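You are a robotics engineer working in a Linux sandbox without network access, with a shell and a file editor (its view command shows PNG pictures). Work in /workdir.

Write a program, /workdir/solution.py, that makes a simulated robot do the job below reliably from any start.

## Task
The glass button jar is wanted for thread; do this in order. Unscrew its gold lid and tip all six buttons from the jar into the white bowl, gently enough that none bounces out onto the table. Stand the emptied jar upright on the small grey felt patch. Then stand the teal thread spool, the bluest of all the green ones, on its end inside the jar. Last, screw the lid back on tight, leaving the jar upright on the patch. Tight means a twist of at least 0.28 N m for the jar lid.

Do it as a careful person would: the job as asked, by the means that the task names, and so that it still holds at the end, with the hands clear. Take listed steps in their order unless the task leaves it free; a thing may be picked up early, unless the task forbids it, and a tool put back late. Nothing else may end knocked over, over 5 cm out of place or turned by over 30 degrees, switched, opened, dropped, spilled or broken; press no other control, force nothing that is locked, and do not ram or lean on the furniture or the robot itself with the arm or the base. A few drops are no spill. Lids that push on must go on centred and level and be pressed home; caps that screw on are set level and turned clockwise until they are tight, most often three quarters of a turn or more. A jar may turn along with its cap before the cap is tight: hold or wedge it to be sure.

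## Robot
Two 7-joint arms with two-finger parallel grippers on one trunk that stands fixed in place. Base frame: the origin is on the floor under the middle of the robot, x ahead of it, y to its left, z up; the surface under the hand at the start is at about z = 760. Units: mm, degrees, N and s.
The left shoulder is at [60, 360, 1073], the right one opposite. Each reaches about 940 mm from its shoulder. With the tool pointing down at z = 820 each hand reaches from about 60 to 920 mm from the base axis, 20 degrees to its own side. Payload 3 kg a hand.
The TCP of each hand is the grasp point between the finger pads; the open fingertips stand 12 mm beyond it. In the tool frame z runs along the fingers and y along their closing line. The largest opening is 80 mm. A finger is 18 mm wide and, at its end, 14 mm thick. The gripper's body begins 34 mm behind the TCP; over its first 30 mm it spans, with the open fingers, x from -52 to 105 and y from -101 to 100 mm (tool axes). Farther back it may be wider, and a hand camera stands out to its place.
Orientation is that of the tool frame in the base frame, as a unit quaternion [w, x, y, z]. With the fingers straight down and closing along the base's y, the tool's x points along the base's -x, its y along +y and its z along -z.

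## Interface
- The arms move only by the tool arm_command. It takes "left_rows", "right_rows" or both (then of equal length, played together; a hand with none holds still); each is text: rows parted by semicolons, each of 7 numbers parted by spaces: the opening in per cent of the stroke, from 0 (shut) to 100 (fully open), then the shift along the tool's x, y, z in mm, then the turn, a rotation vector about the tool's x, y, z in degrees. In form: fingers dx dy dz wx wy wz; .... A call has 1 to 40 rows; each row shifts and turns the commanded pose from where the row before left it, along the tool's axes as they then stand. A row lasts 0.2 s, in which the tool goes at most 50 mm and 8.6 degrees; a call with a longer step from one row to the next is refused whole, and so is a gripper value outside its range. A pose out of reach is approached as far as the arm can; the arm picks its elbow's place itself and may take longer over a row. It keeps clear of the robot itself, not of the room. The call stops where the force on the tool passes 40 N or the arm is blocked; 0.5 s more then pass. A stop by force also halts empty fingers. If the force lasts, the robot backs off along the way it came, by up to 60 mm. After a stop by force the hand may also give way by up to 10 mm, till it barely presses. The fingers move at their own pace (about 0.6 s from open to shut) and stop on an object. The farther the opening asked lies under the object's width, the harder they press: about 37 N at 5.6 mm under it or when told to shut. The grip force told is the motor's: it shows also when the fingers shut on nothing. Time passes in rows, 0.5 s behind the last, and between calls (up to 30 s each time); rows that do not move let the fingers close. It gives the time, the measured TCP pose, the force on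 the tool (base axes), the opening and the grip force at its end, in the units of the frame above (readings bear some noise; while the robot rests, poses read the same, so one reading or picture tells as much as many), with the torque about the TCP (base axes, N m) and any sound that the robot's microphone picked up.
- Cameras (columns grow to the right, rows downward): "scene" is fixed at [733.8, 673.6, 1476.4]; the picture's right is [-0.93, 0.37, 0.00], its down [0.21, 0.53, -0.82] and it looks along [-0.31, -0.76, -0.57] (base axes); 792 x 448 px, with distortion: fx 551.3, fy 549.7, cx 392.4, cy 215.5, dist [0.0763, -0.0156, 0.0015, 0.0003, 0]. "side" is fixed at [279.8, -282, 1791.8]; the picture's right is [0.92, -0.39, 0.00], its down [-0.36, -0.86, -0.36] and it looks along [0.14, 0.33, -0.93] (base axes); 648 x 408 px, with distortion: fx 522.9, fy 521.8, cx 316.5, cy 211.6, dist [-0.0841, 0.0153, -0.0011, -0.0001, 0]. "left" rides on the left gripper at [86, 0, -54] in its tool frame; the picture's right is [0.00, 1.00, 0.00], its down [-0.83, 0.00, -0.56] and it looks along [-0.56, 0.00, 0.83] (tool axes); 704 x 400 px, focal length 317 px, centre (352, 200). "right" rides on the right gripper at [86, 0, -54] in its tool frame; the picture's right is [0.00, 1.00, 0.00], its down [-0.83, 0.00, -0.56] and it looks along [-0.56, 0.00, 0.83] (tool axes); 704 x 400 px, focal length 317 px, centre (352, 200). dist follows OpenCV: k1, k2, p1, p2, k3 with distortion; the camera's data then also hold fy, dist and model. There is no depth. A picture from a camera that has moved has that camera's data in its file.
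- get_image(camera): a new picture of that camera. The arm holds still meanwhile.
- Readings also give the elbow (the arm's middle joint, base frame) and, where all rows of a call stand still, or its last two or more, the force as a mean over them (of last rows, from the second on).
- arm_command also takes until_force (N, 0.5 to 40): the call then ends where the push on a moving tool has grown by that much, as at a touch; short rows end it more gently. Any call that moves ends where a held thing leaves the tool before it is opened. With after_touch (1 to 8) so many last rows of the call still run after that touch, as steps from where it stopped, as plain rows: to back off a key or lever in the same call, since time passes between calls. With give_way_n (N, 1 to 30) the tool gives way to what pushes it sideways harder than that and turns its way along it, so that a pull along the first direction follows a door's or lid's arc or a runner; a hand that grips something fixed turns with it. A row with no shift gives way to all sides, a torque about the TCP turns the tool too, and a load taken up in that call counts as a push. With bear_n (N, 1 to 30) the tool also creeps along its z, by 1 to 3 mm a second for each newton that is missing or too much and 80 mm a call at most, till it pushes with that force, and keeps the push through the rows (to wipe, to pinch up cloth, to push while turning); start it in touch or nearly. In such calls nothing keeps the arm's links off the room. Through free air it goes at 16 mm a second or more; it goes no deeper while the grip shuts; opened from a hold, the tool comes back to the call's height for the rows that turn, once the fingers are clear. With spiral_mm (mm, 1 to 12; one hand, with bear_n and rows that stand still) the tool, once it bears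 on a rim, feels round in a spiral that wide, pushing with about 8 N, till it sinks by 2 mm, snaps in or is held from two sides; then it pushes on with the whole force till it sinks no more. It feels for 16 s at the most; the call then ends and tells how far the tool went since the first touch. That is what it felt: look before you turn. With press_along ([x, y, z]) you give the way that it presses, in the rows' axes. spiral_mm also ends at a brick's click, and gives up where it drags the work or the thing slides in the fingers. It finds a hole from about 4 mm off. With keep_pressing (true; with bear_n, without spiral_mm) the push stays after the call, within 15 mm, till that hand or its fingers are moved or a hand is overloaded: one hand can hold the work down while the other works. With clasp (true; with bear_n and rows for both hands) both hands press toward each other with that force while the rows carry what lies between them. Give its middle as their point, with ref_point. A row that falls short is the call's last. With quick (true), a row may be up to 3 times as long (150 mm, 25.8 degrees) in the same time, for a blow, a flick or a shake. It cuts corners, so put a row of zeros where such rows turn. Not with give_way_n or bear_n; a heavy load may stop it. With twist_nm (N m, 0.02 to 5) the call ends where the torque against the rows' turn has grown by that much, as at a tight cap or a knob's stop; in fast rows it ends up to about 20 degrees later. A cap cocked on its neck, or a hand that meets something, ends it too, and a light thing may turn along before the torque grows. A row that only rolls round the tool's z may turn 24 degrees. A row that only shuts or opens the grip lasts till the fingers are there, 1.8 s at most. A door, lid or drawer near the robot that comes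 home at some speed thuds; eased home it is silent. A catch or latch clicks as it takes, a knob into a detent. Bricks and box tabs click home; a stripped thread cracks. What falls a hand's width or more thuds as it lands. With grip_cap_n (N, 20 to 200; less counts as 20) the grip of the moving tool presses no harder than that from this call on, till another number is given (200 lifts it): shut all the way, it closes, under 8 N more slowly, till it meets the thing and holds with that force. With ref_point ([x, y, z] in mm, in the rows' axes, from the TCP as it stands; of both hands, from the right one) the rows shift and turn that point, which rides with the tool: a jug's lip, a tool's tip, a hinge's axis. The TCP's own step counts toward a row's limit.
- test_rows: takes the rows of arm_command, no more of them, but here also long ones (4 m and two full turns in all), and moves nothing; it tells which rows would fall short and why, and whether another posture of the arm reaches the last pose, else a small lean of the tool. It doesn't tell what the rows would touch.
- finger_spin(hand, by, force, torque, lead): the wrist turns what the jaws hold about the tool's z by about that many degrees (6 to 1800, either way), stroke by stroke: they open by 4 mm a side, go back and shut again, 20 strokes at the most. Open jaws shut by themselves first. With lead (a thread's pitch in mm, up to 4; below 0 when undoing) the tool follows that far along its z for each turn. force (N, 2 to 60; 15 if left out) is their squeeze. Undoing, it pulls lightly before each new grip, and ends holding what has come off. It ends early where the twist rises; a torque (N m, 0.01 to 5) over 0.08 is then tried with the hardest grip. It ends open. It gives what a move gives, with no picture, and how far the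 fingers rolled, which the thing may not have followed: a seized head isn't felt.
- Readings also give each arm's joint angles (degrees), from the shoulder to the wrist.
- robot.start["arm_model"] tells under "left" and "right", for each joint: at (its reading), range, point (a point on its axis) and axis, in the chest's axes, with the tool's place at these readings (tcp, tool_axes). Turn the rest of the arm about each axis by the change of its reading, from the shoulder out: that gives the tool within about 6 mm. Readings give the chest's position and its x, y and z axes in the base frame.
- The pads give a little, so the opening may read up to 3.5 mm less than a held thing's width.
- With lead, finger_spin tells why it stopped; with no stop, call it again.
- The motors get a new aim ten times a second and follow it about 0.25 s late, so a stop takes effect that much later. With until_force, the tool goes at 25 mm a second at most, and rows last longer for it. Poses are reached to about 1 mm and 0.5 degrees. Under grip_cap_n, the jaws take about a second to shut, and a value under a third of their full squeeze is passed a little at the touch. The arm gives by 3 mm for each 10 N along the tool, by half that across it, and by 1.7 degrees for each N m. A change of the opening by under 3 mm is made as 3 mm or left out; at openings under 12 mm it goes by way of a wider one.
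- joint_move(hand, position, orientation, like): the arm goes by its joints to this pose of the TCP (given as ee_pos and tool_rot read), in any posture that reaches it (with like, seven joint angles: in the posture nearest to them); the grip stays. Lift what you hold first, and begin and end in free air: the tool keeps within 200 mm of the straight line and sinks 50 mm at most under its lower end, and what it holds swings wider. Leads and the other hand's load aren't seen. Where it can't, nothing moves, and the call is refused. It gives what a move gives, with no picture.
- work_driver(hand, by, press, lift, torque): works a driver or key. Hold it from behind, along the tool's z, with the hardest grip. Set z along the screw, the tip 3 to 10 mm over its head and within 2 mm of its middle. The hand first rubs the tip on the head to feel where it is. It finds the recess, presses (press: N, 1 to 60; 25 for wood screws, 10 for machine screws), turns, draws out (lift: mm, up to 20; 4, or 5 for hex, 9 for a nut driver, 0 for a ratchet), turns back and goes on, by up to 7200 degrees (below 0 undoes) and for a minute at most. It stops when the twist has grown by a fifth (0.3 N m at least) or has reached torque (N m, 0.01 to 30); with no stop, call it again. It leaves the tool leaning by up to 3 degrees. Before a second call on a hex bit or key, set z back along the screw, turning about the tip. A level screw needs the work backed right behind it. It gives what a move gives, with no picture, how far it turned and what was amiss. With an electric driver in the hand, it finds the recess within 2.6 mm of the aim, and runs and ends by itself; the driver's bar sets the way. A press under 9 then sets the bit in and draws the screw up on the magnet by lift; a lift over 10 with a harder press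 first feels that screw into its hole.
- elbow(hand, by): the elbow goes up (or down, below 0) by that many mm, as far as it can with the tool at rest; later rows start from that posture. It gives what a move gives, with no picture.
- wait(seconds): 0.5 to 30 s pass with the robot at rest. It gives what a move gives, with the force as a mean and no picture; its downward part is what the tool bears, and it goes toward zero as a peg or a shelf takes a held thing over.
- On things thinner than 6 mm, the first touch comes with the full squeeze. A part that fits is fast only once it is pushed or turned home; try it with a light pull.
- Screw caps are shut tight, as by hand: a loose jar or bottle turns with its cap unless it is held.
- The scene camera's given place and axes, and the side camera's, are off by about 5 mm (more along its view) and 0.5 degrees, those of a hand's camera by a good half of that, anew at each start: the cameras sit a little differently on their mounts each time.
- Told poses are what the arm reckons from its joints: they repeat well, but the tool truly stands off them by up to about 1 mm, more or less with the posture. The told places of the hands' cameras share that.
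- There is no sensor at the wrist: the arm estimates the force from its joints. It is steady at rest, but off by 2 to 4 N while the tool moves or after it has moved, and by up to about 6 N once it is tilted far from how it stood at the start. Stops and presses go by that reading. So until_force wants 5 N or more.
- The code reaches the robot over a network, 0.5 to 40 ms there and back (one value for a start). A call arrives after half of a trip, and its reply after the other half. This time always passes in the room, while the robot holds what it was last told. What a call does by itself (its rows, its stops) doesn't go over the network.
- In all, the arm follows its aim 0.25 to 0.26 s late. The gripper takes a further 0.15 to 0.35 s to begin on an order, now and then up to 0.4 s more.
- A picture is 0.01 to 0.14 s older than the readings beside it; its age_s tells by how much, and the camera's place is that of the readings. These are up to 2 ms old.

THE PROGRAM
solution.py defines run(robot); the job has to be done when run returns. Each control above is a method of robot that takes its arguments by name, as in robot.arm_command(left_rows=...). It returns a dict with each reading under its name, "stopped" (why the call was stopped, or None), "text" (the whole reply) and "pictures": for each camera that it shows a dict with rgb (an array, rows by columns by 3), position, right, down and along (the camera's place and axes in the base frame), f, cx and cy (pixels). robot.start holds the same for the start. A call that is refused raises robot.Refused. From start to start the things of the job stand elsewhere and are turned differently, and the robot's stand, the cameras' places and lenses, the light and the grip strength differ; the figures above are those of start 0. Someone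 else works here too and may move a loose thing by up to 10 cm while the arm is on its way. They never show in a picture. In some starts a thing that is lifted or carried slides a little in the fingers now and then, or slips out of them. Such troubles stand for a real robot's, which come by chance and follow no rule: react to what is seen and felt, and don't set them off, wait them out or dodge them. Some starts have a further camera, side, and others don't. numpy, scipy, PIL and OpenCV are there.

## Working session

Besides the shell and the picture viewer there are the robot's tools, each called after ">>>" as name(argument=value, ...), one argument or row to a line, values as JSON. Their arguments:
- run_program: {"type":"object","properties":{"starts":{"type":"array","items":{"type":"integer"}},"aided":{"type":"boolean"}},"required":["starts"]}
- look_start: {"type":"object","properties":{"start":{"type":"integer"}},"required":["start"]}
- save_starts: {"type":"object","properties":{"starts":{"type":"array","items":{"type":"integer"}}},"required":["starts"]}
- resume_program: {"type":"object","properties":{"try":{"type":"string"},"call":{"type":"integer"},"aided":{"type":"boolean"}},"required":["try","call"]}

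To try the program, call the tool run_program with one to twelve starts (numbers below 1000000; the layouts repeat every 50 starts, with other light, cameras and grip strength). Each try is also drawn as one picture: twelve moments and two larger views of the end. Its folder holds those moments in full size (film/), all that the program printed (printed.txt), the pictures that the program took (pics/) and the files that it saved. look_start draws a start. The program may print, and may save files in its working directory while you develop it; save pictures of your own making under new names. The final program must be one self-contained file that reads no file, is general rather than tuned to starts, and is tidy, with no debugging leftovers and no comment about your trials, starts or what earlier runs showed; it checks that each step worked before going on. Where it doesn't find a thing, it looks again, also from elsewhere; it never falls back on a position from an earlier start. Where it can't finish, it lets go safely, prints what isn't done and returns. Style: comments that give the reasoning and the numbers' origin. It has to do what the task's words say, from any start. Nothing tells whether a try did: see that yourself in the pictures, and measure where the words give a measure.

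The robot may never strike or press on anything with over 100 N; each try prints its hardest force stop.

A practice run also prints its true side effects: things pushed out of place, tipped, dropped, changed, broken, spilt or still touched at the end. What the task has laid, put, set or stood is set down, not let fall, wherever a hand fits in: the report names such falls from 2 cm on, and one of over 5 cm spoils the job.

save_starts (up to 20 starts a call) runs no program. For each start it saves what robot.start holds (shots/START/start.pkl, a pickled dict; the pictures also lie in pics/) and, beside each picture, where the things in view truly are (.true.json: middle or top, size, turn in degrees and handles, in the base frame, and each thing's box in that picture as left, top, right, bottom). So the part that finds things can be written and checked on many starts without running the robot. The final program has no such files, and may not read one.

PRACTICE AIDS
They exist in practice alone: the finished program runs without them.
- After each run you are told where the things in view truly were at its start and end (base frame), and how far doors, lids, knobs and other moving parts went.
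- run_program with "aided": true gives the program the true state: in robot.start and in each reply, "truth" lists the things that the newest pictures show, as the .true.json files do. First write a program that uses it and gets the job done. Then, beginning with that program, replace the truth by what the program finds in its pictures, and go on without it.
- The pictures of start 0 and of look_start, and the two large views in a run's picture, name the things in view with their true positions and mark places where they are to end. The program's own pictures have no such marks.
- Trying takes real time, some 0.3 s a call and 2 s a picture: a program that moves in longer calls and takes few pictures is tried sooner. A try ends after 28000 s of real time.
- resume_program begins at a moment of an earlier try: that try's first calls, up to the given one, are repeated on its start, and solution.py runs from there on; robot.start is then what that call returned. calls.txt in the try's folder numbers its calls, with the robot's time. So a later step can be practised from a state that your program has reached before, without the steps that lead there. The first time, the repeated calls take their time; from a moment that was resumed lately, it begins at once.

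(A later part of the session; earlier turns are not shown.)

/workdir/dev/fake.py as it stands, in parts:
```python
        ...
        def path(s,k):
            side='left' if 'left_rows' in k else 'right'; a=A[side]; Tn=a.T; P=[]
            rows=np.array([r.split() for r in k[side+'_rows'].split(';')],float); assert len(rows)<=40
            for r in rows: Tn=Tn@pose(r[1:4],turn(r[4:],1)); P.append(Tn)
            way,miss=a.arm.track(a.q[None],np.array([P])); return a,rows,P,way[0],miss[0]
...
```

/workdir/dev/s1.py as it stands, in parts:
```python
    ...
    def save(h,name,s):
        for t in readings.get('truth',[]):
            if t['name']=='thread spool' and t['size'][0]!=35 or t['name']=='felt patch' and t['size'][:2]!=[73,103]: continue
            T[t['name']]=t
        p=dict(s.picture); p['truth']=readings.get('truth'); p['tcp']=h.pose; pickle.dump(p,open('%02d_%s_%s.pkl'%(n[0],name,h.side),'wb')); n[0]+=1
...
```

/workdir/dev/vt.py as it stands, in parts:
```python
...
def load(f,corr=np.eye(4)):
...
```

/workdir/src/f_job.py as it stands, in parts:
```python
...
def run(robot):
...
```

View /tmp/m.png

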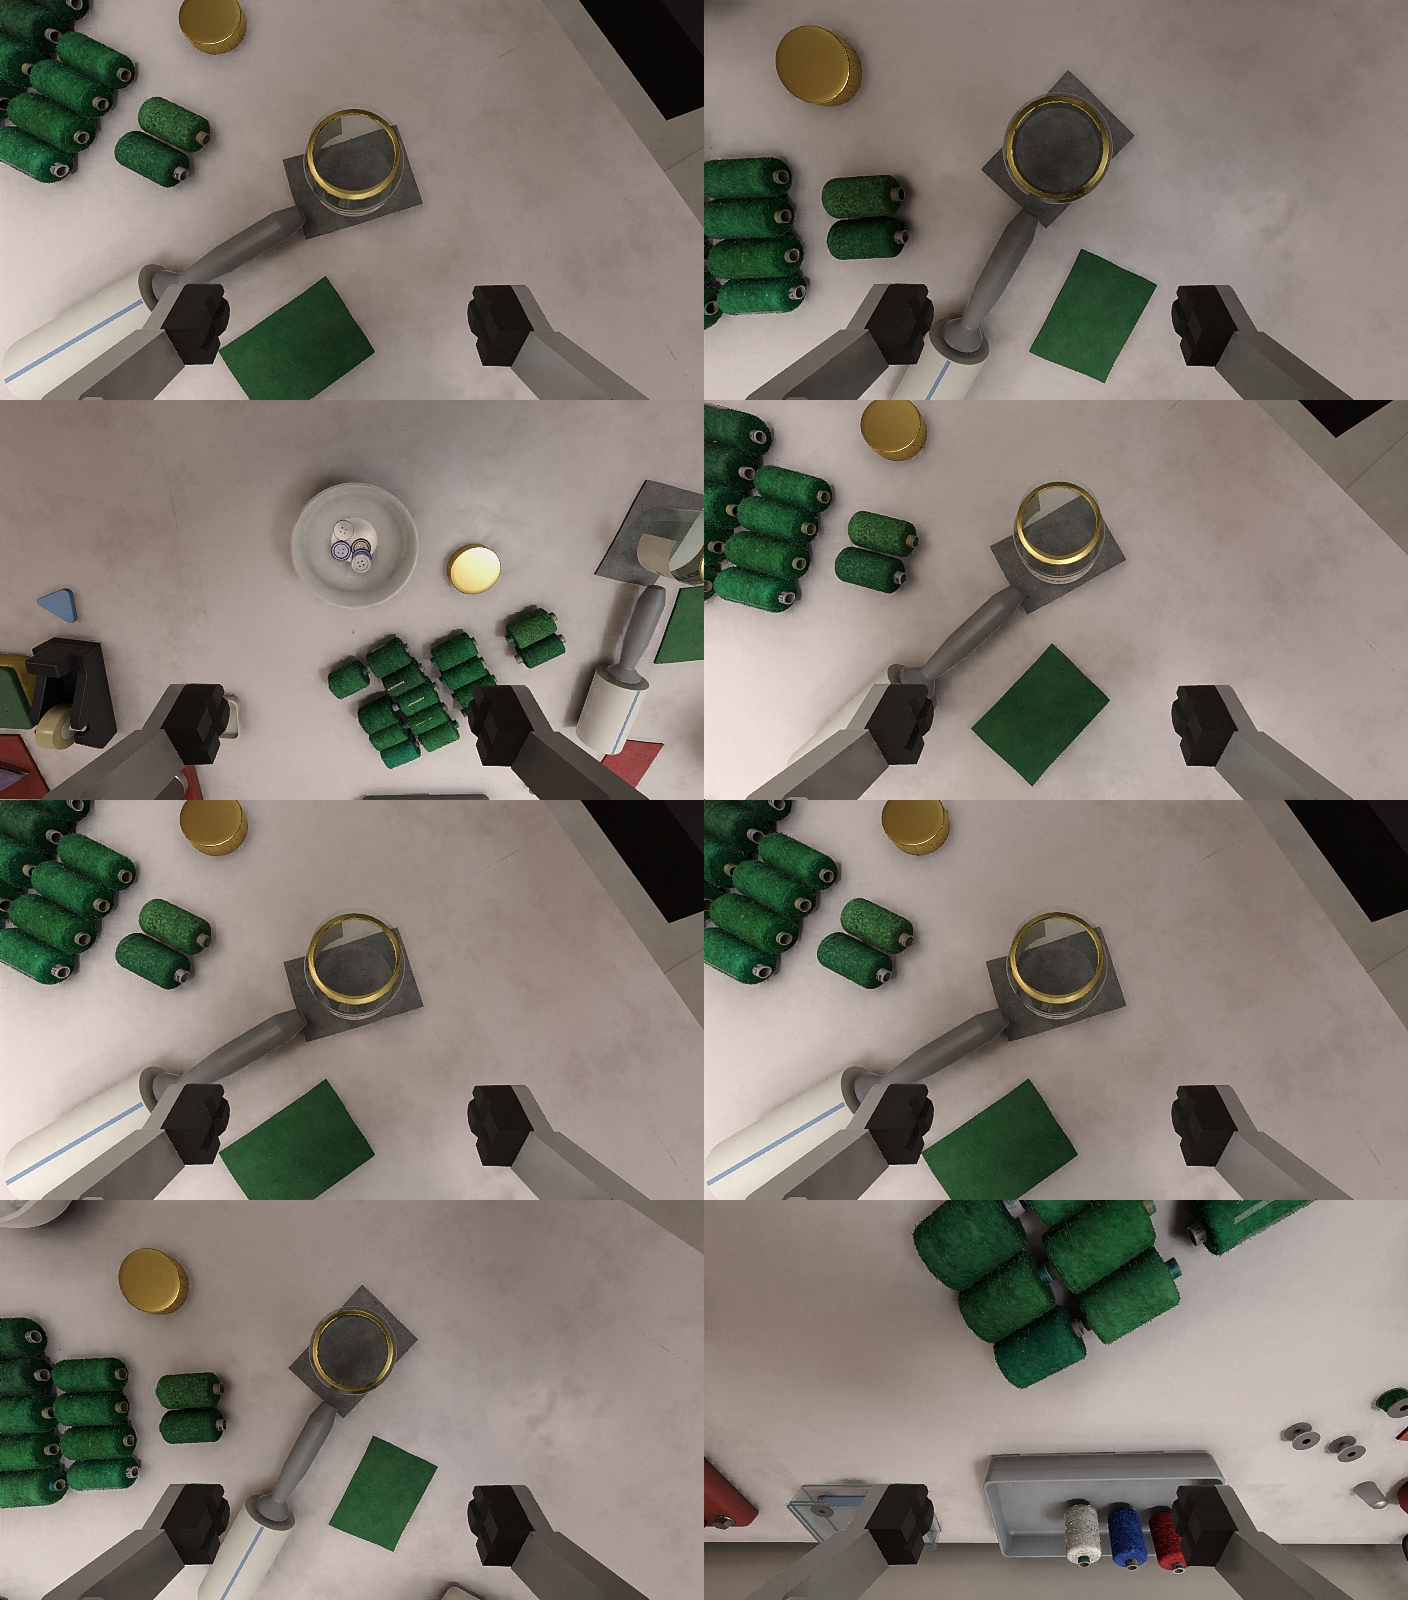

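```bash
cd /workdir && python3 - <<'E'
from PIL import Image
a=Image.open('runs/080_start40/pics/188_left.png').crop((315,105,390,180)).resize((750,750),Image.BICUBIC)
b=Image.open('runs/080_start40/pics/162_left.png').crop((30,290,105,365)).resize((750,750),Image.BICUBIC)
im=Image.new('RGB',(1500,750)); im.paste(a,(0,0)); im.paste(b,(750,0)); im.save('/tmp/m.png')
E
cat runs/080_start40/pics/188_left.json | head -c 600
```

```text
{"position": [443.4, 72.8, 1101.0], "right": [-0.0021, 1.0, -0.0022], "down": [0.9207, 0.0028, 0.3902], "along": [0.3902, -0.0011, -0.9207], "f": 317.1, "cx": 352.0, "cy": 200.0, "age_s": 0.021}
```

View /tmp/m.png

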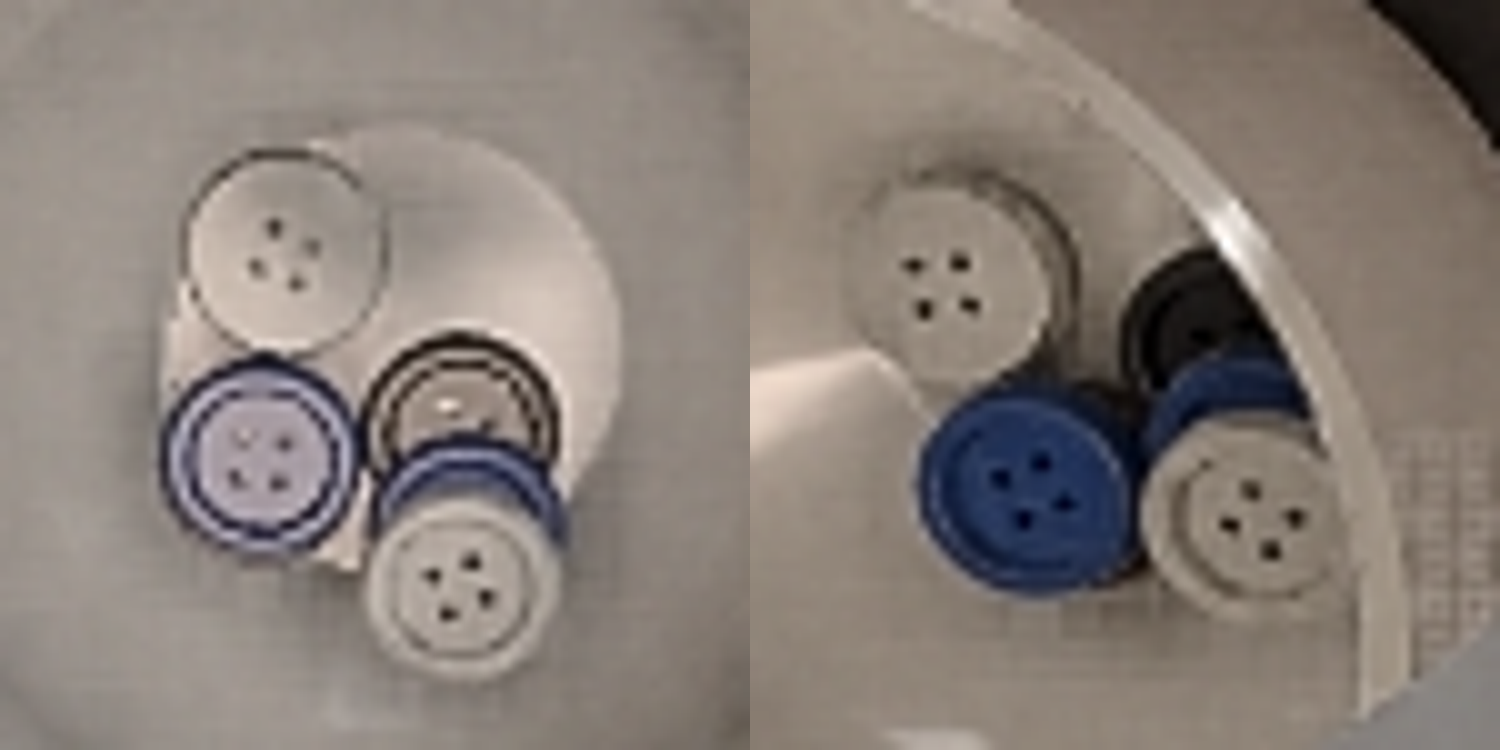

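```bash
cd /workdir; cat > dev/crop_at.py <<'E'
"""crop_at.py out  run:x,y,z,half,from,to,n ... : crops round a world point from the nearest hand pictures."""
import sys, json, glob, os, numpy as np
from PIL import Image, ImageDraw
def crops(run, p, half, which):
    out=[]
    for f in sorted(glob.glob(f'runs/{run}/pics/*_left.json')+glob.glob(f'runs/{run}/pics/*_right.json')):
        c=json.load(open(f)); d=np.array(p)-c['position']; z=d@c['along']
        if z<50: continue
        u=c['cx']+c['f']*(d@c['right'])/z; v=c['cy']+c['f']*(d@c['down'])/z; r=c['f']*half/z
        if not(r*0.5<u<704-r*0.5 and r*0.5<v<400-r*0.5): continue
        im=Image.open(f[:-5]+'.png').crop((int(u-r),int(v-r),int(u+r),int(v+r))).resize((300,300),Image.BICUBIC)
        ImageDraw.Draw(im).text((3,3),run[-2:]+' '+os.path.basename(f)[:-5],fill=(255,0,0))
        out.append((int(os.path.basename(f)[:3]),np.degrees(np.arccos(-d[2]/np.linalg.norm(d))),z,im))
    return which(out)
def sheet(ims,cols,name):
    S=Image.new('RGB',(300*cols,300*((len(ims)+cols-1)//cols)))
    for i,im in enumerate(ims): S.paste(im,((i%cols)*300,(i//cols)*300))
    S.save(name)
E
python3 - <<'E'
import sys; sys.path.insert(0,'/workdir/dev')
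from crop_at import *
B={41:(394,-279),42:(442,-302),43:(395,-142),44:(500,-356),45:(360,-244),46:(371,-141),47:(533,-330),48:(385,-209),49:(500,-180)}
ims=[]
for s in (41,42,44,46):
    def w(o):
        o=[x for x in o if x[0]>150 and x[1]<48]
        print(s,[(x[0],int(x[1]),int(x[2])) for x in o])
        o=o[-4:]
        return [x[3] for x in o]+[Image.new('RGB',(300,300))]*(4-len(o))
    ims+=crops(f'080_start{s}',(*B[s],772),48,w)
sheet(ims,4,'/tmp/m.png')
E
```

```text
41 [(158, 41, 248), (186, 27, 330)]
42 [(158, 40, 250), (186, 26, 327)]
44 [(151, 34, 189), (162, 35, 190), (189, 13, 335)]
46 [(158, 40, 250), (187, 12, 331)]
```

View /tmp/m.png

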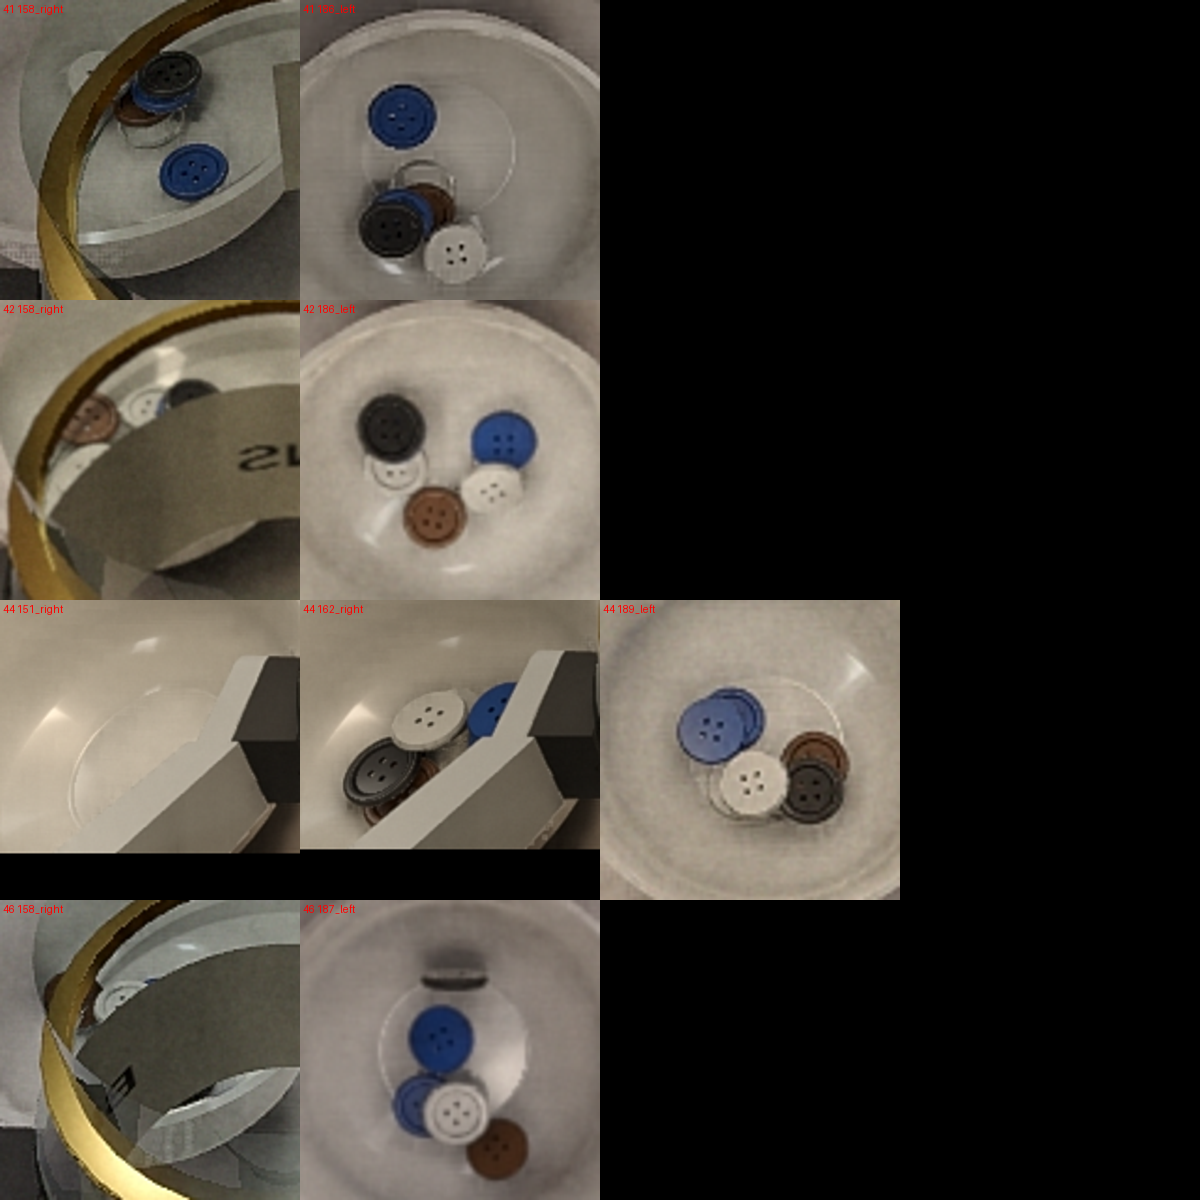

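```bash
cd /workdir && python3 - <<'E'
import sys; sys.path.insert(0,'/workdir/dev')
from crop_at import *
J={40:(514,388),41:(471,147),42:(510,169),43:(270,67),44:(412,155),45:(331,204),46:(468,396),47:(399,269),48:(369,482),49:(510,337)}
for name,ss in (('/tmp/m.png',range(40,45)),('/tmp/m2.png',range(45,50))):
  ims=[]
  for s in ss:
    def w(o):
        print(s,[(x[0],int(x[1]),int(x[2])) for x in o[-8:]])
        return [x[3] for x in o[-5:]]
    ims+=crops(f'080_start{s}',(*J[s],812),70,w)
  sheet(ims,5,name)
E
```

```text
40 [(282, 0, 217), (297, 40, 179), (304, 37, 194), (306, 51, 154), (308, 41, 128), (313, 40, 179), (371, 14, 235), (373, 12, 218)]
41 [(271, 0, 217), (287, 39, 175), (295, 38, 199), (297, 52, 156), (299, 42, 131), (303, 39, 175), (360, 29, 242), (362, 23, 208)]
42 [(288, 76, 228), (296, 40, 179), (302, 38, 196), (304, 52, 157), (306, 42, 130), (310, 40, 180), (368, 30, 238), (370, 23, 214)]
43 [(347, 11, 213), (364, 39, 176), (371, 38, 198), (374, 52, 158), (376, 43, 132), (380, 39, 176), (434, 14, 238), (436, 11, 214)]
44 [(283, 77, 210), (291, 39, 177), (298, 38, 197), (300, 52, 158), (302, 42, 131), (306, 39, 177), (358, 14, 237), (360, 11, 212)]
45 [(293, 40, 179), (300, 37, 196), (302, 52, 157), (304, 42, 131), (309, 40, 179), (362, 30, 238), (364, 22, 212), (366, 22, 213)]
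46 [(301, 1, 215), (316, 39, 175), (323, 38, 198), (325, 52, 157), (328, 42, 131), (332, 39, 175), (391, 15, 234), (393, 11, 215)]
47 [(313, 1, 215), (327, 39, 175), (333, 38, 198), (336, 52, 157), (338, 42, 131), (342, 39, 175), (395, 14, 237), (397, 11, 213)]
48 [(474, 77, 247), (482, 39, 176), (489, 38, 197), (491, 51, 158), (493, 42, 131), (497, 39, 176), (550, 15, 235), (552, 11, 216)]
49 [(288, 0, 217), (305, 40, 179), (312, 37, 195), (314, 51, 155), (316, 42, 131), (321, 40, 179), (374, 30, 243), (376, 23, 207)]
```

View /tmp/m.png

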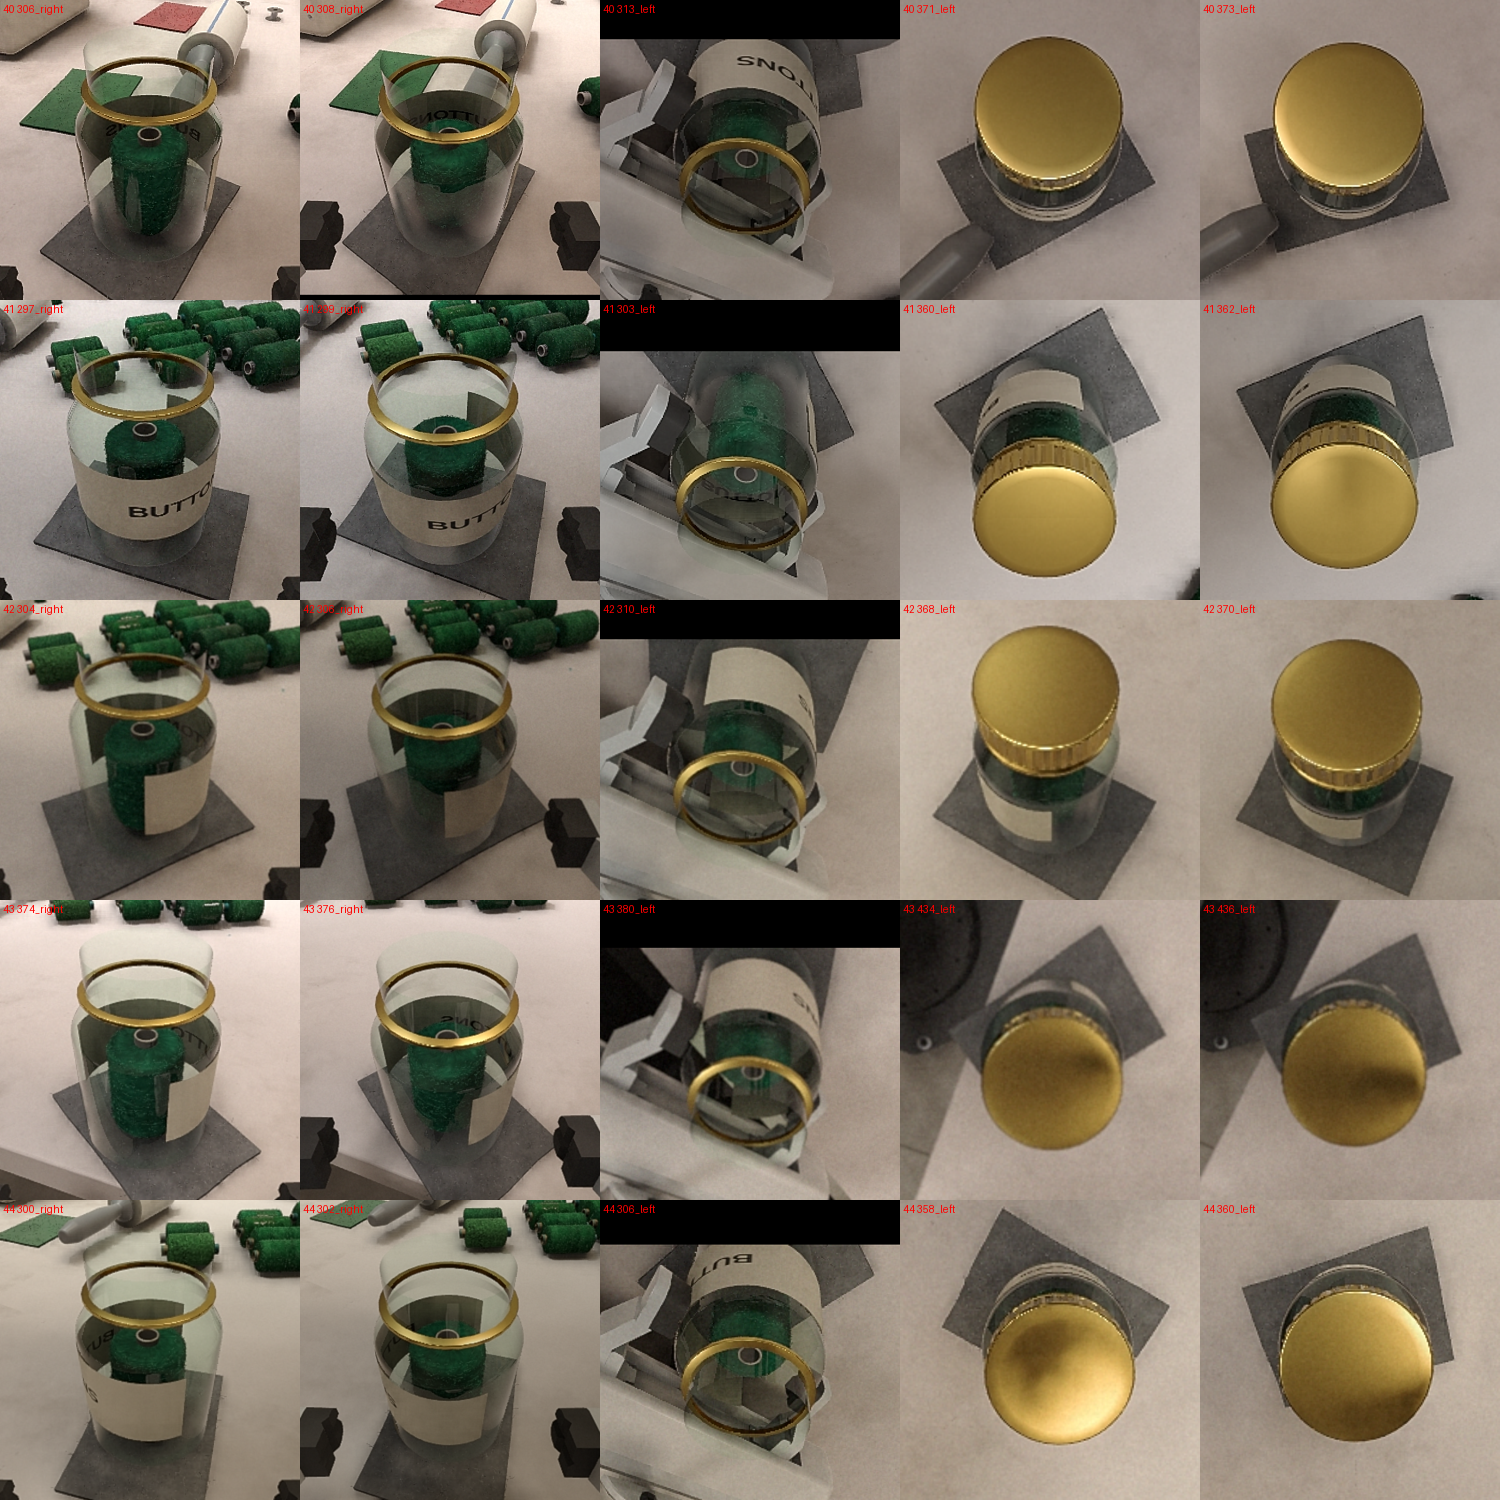

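View /tmp/m2.png

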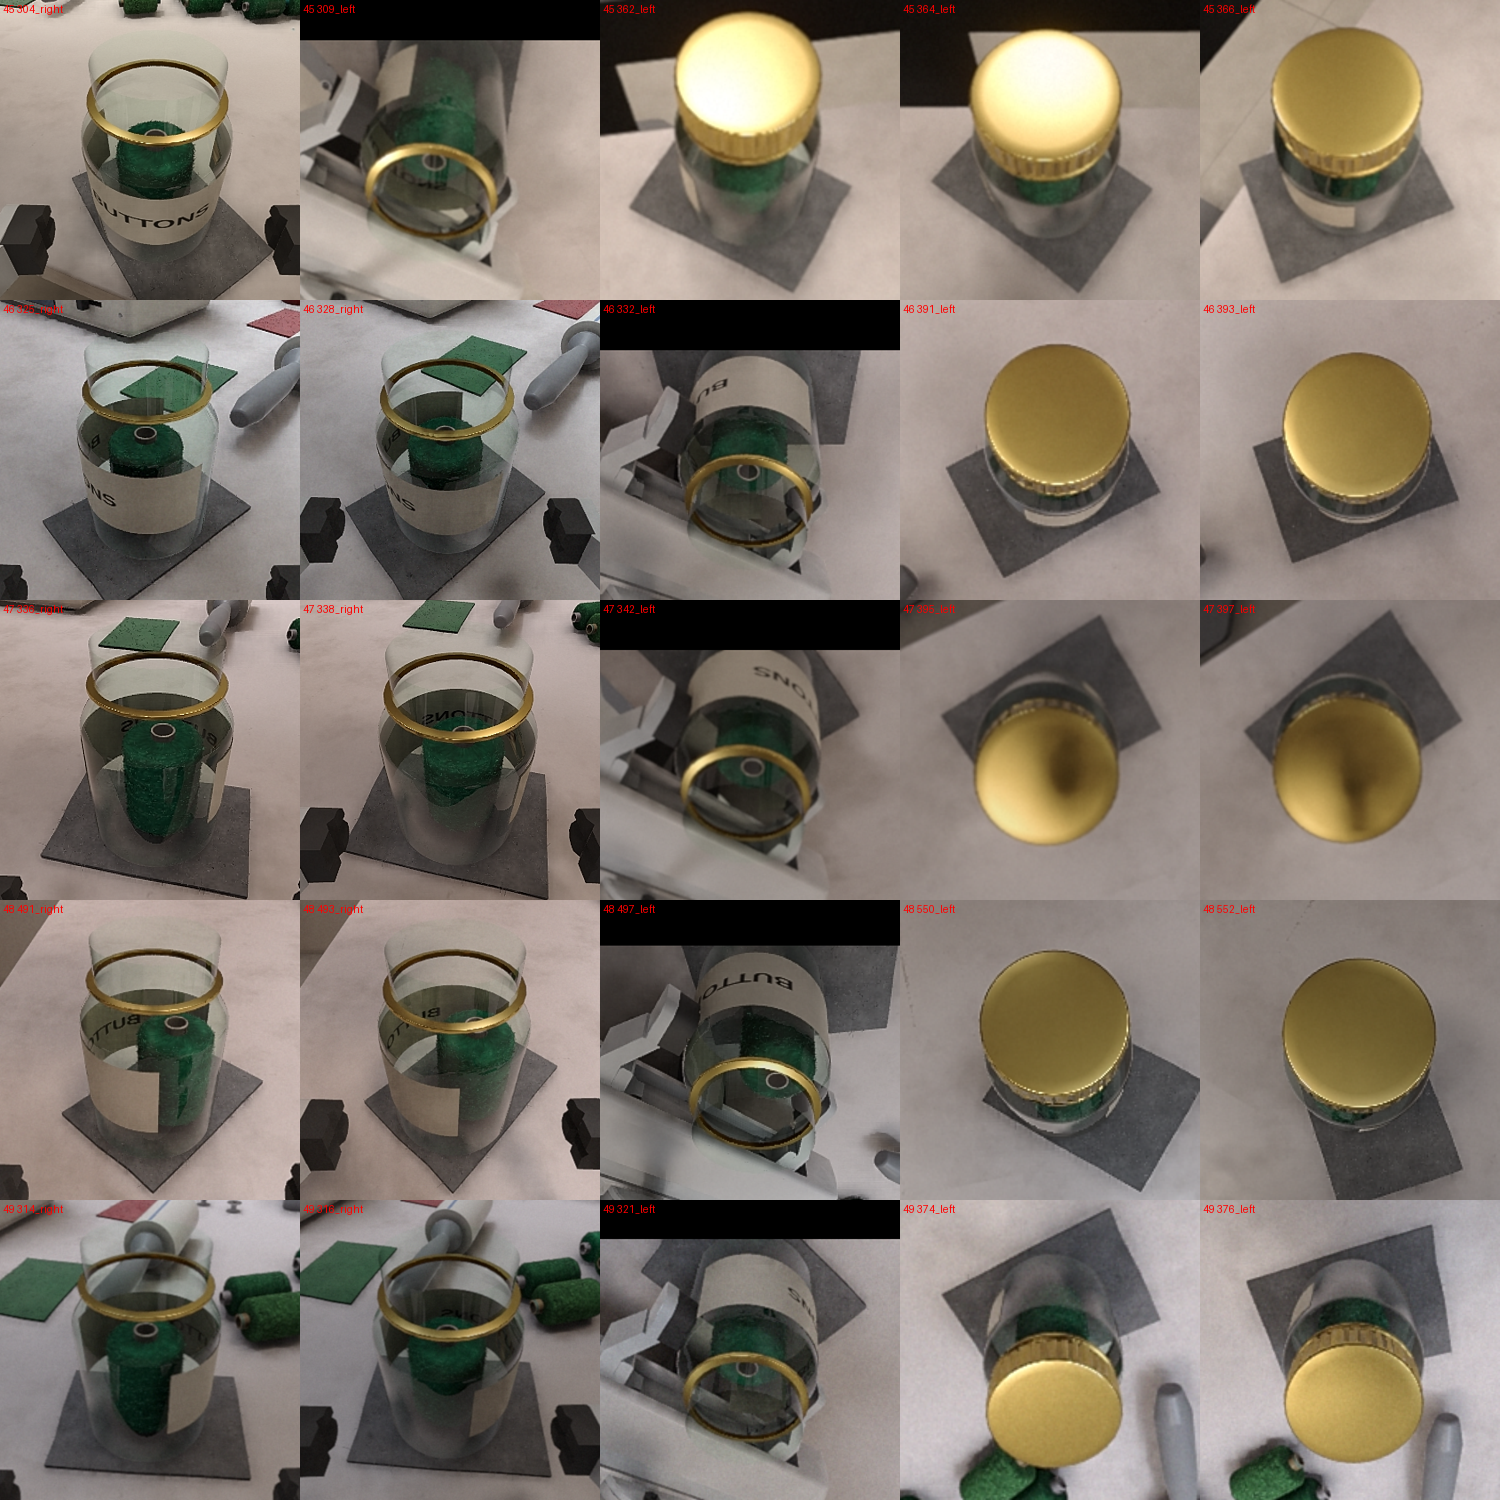

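```bash
cd /workdir && python3 - <<'E'
import json, numpy as np
# top of the spool's core, read off the enlarged crops (crop pixel -> picture pixel), triangulated
p0=np.array((369,482,812.)); rays=[]
for f,(cu,cv) in (('491_right',(176,123)),('497_left',(177,181))):
    c=json.load(open(f'runs/080_start48/pics/{f}.json')); d=p0-c['position']; z=d@c['along']
    u=c['cx']+c['f']*(d@c['right'])/z; v=c['cy']+c['f']*(d@c['down'])/z; r=c['f']*70/z
    l,t,R,B=int(u-r),int(v-r),int(u+r),int(v+r)
    U=l+cu/300*(R-l); V=t+cv/300*(B-t)
    w=np.array(c['along'])+np.array(c['right'])*(U-c['cx'])/c['f']+np.array(c['down'])*(V-c['cy'])/c['f']
    o=np.array(c['position']); print(f, o+w*(825-o[2])/w[2]); rays.append((o,w/np.linalg.norm(w)))
A=sum(np.eye(3)-np.outer(w,w) for o,w in rays); b=sum((np.eye(3)-np.outer(w,w))@o for o,w in rays)
print(np.linalg.solve(A,b))
E
ls runs/080_start48/pics | grep png | tr '\n' ' ' | cut -c700-; echo; ls runs/080_start43/pics | grep png | tr '\n' ' '; grep -n "crooked" -B22 -A12 src/f_job.py | sed -n 1,120p
```

```text
491_right [380.38827621 485.36176031 825.        ]
497_left [382.64773099 484.55975396 825.        ]
[381.19880314 485.1469241  825.6323862 ]
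_left.png 235_left.png 245_left.png 246_right.png 248_left.png 249_right.png 251_left.png 252_right.png 254_left.png 255_right.png 257_left.png 258_right.png 270_left.png 272_left.png 274_left.png 283_right.png 285_right.png 287_right.png 293_right.png 300_right.png 312_left.png 314_left.png 316_left.png 318_left.png 320_left.png 322_left.png 324_left.png 330_left.png 339_left.png 346_right.png 348_right.png 350_right.png 354_left.png 357_right.png 361_right.png 363_right.png 384_right.png 394_left.png 403_right.png 405_right.png 407_right.png 417_left.png 459_left.png 461_left.png 463_left.png 465_left.png 467_left.png 474_left.png 482_left.png 489_right.png 491_right.png 493_right.png 497_left.png 500_right.png 504_right.png 506_right.png 508_right.png 537_right.png 550_left.png 552_left.png 

000_left.png 000_right.png 000_scene.png 000_side.png 003_left.png 005_left.png 009_right.png 011_right.png 014_left.png 016_left.png 020_right.png 022_right.png 025_left.png 027_left.png 031_right.png 033_right.png 040_left.png 042_left.png 044_left.png 049_left.png 051_left.png 055_left.png 057_left.png 064_right.png 067_right.png 072_right.png 079_left.png 088_right.png 091_right.png 093_right.png 105_left.png 145_right.png 149_right.png 151_right.png 154_right.png 161_right.png 164_left.png 166_left.png 168_left.png 171_left.png 173_left.png 176_left.png 180_left.png 182_left.png 184_left.png 187_left.png 189_left.png 191_left.png 194_right.png 210_left.png 212_left.png 219_left.png 233_left.png 238_left.png 240_left.png 242_left.png 244_left.png 246_left.png 249_left.png 251_left.png 254_left.png 257_left.png 263_left.png 267_left.png 272_left.png 281_left.png 284_left.png 289_left.png 311_left.png 312_right.png 314_left.png 315_right.png 317_left.png 318_right.png 320_left.png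 321_right.png 323_left.png 324_right.png 337_left.png 339_left.png 341_left.png 343_left.png 345_left.png 347_left.png 349_left.png 356_left.png 364_left.png 371_right.png 374_right.png 376_right.png 380_left.png 383_right.png 386_right.png 388_right.png 390_right.png 421_right.png 434_left.png 436_left.png 1048-        before = worker.shoot()
1049-        self.hold_jar(holds)
1050-        if not self.capped and spool_stirred(before, worker.shoot(), self.jar) > 30:
1051-            raise Trouble("the spool moved as the jar was taken")
1052-        self.hold = self.lid_hand_over(self.hold)
1053-        if self.capped:
1054-            top = self.jar + (LID_TOP + 1.5) * Z
1055-            worker.fingers(80)
1056-            worker.go(moved(stroke(top, self.hold.heading, *self.hold.ends)[0], 30 * Z))
1057-        else:
1058-            top = self.seat_lid()
1059-            worker.fingers(70)
1060-            self.capped = True
1061-        twist = self.screw_down(top)
1062-        worker.fingers(80)
1063-        worker.go(moved(worker.pose, 35 * Z), moved(worker.pose, 80 * Z + 25 * toward(self.hold.heading)))
1064-        shot = holder.shoot()
1065-        T, share = fit_outline([(shot, goldness(shot))], CAPPED_SHAPE, pose(self.jar + LID_TOP * Z), ANY_WAY, 6)
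1066-        self.release_jar()
1067-        # A cocked lid feels tight too, but it slants and stands high.
1068-        if share > 0.5 and (angle_between(T[:3, 2], Z) > 6 or T[2, 3] > self.jar[2] + LID_TOP + 2.5):
1069-            self.open_jar()
1070:            raise Trouble("the lid sat crooked")
1071-        if twist < 1.5 * TIGHT:
1072-            raise Trouble("the lid is not tight")
1073-        print(f"The lid is tightened to about {twist:.2f} N m.")
1074-        self.tight = True
1075-        self.let_go()
1076-
1077-    def screw_down(self, top):
1078-        """Turn the lid clockwise until it is tight, and give the greatest twist that was felt.
1079-
1080-        The hands feel the twist with opposite signs; their mean is good to about 0.1 N m. It grows
1081-        by 0.02 N m a degree, and from 0.7 on the fingers slip, so the aim is 0.6.
1082-        """
```

View /workdir/runs/080_start48/film.png

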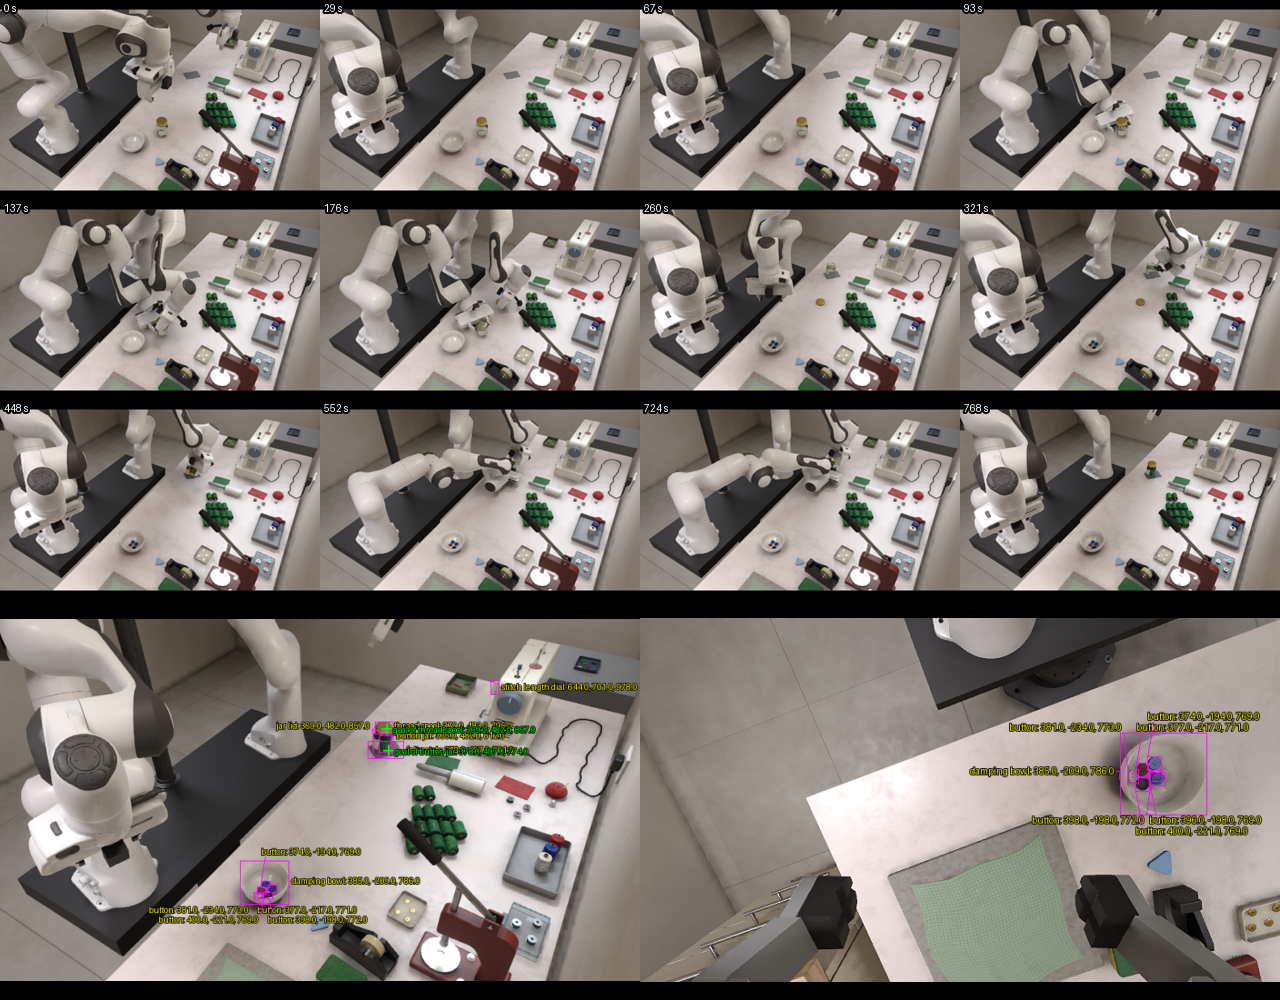

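```bash
cd /workdir && python3 - <<'E'
from PIL import Image, ImageDraw
fs=[('48','272_left'),('48','322_left'),('48','357_right'),('48','363_right'),('48','384_right'),('48','537_right'),('43','164_left'),('43','171_left')]
im=Image.new('RGB',(1408,1600))
for i,(s,f) in enumerate(fs):
    a=Image.open(f'runs/080_start{s}/pics/{f}.png').convert('RGB'); ImageDraw.Draw(a).text((3,3),s+' '+f,fill=(255,0,0))
    im.paste(a,((i%2)*704,(i//2)*400))
im.save('/tmp/m.png')
E
sed -n 325,362p runs/080_start48/calls.txt | cut -c1-100 | tr '\n' '|'; sed -n 985,1040p src/f_job.py
```

```text
325 478.2 s arm_command|326 480.1 s arm_command|327 483.9 s arm_command|328 484.6 s arm_command|329 485.4 s arm_command|330 486.1 s arm_command|331 486.8 s arm_command|332 487.5 s arm_command|333 488.2 s arm_command|334 489.0 s arm_command|335 489.7 s arm_command|336 490.4 s arm_command|337 491.1 s arm_command|338 492.1 s arm_command|339 495.8 s arm_command|340 496.9 s arm_command|341 498.2 s arm_command|342 498.3 s get_image|343 499.4 s arm_command|344 499.5 s test_rows|345 506.6 s arm_command|346 508.4 s joint_move|347 510.4 s joint_move|348 512.3 s joint_move|349 514.2 s joint_move|350 516.1 s joint_move|351 518.0 s joint_move|352 518.0 s get_image|353 520.0 s joint_move|354 520.7 s arm_command|355 522.6 s joint_move|356 524.5 s joint_move|357 525.9 s joint_move|358 527.3 s joint_move|359 527.3 s test_rows|360 527.4 s get_image|361 530.4 s arm_command|362 530.4 s get_image|        across = swing(Z, unit(taker.arm.shoulder - giver.arm.shoulder))
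        over = pose(-LID_H * Z, turn(X, 180))
        closing = heading_of((giver.held @ over)[1, :3])   # the two pairs of fingers are to cross
        holds = [top_hold(np.zeros(3), closing + flip, 0) for flip in (0, 180)]
        lids = [pose(middle, turn(Z, yaw) @ across @ turn(Z, roll))
                for yaw in (-25, 0, 25) for roll in range(0, 360, 30)]
        gives = [[lid @ np.linalg.inv(giver.held @ over)] for lid in lids]
        takes = [[[lid @ moved(T, 100 * Z), lid @ T] for T in holds] for lid in lids]
        costs = {i: cost + more for cost, i, way in giver.rank(gives)
                 for more, _, _ in taker.rank(takes[i], other_q=way[-1], paired=True)[:1]}
        i = giver.reach(gives, bias=[costs.get(i, 100) for i in range(len(lids))])
        taker.fingers(80)
        T = takes[i][taker.reach(takes[i], paired=True)][-1]
        taker.go(backed(T, 25))
        self.descend(taker, T, 3)
        self.take(taker, "lid", lids[i], LID_BALLS, 2 * LID_R)
        giver.fingers(80)
        self.worker, self.holder = taker, giver
        giver.shift(90 * T[:3, 2], step=15)
        self.rest(giver)

    def seat_lid(self):
        """Set the held lid level on the neck, by the holder's camera, and give its top's place."""
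        worker, holder = self.worker, self.holder
        self.see_jar_in_hand()
        neck = (holder.pose @ holder.held)[:3] @ (0, 0, RING_H, 1)
        top = at_height(neck, self.jar[2] + LID_TOP + 3)   # the lid rests 3 mm above where it is tight
        R = worker.pose[:3, :3]
        # 20 mm higher its skirt, 12 mm deep, clears the rim even if the lid has swung in the fingers.
        worker.go(upright(worker.held, R, top + 40 * Z))
        worker.go(upright(worker.held, R, top + 20 * Z), step=8)
        for _ in range(4):
            shot = holder.shoot()
            shot.hide_gripper(worker.pose, worker.read("opening"), 2)
            T, share = fit_outline([(shot, goldness(shot))], LID_SHAPE, worker.pose @ worker.held,
                                   (3, 3, 3, 5, 5, 5), 6)
            if share < 0.4 or not worker.holds(2 * LID_R):
                raise Trouble("the lid slipped")
            worker.held = np.linalg.inv(worker.pose) @ T
            if apart(T[:3, 3], top) < 0.7 and angle_between(T[:3, 2], Z) < 1.5:
                break
            worker.go(upright(worker.held, R, top + 16 * Z), step=8)
        touched = worker.feel(upright(worker.held, R, top - 5 * Z), step=1, force=5)
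        if touched and (worker.pose @ worker.held)[2, 3] > top[2] + 3:   # it has only 1.5 mm of play on the rim
            worker.follow([worker.pose], bear_n=6, spiral_mm=3, press_along=(-worker.pose[2, :3]).tolist())
            worker.aim = worker.pose
        rest = (worker.pose @ worker.held)[:3, 3]
        if not touched or rest[2] > top[2] + 3:
            worker.shift(25 * Z, step=5)
            raise Trouble("the lid does not sit on the neck")
        return rest

    def close_jar(self):
        self.rest(self.holder)
        self.see_jar()
        if not self.capped:
```

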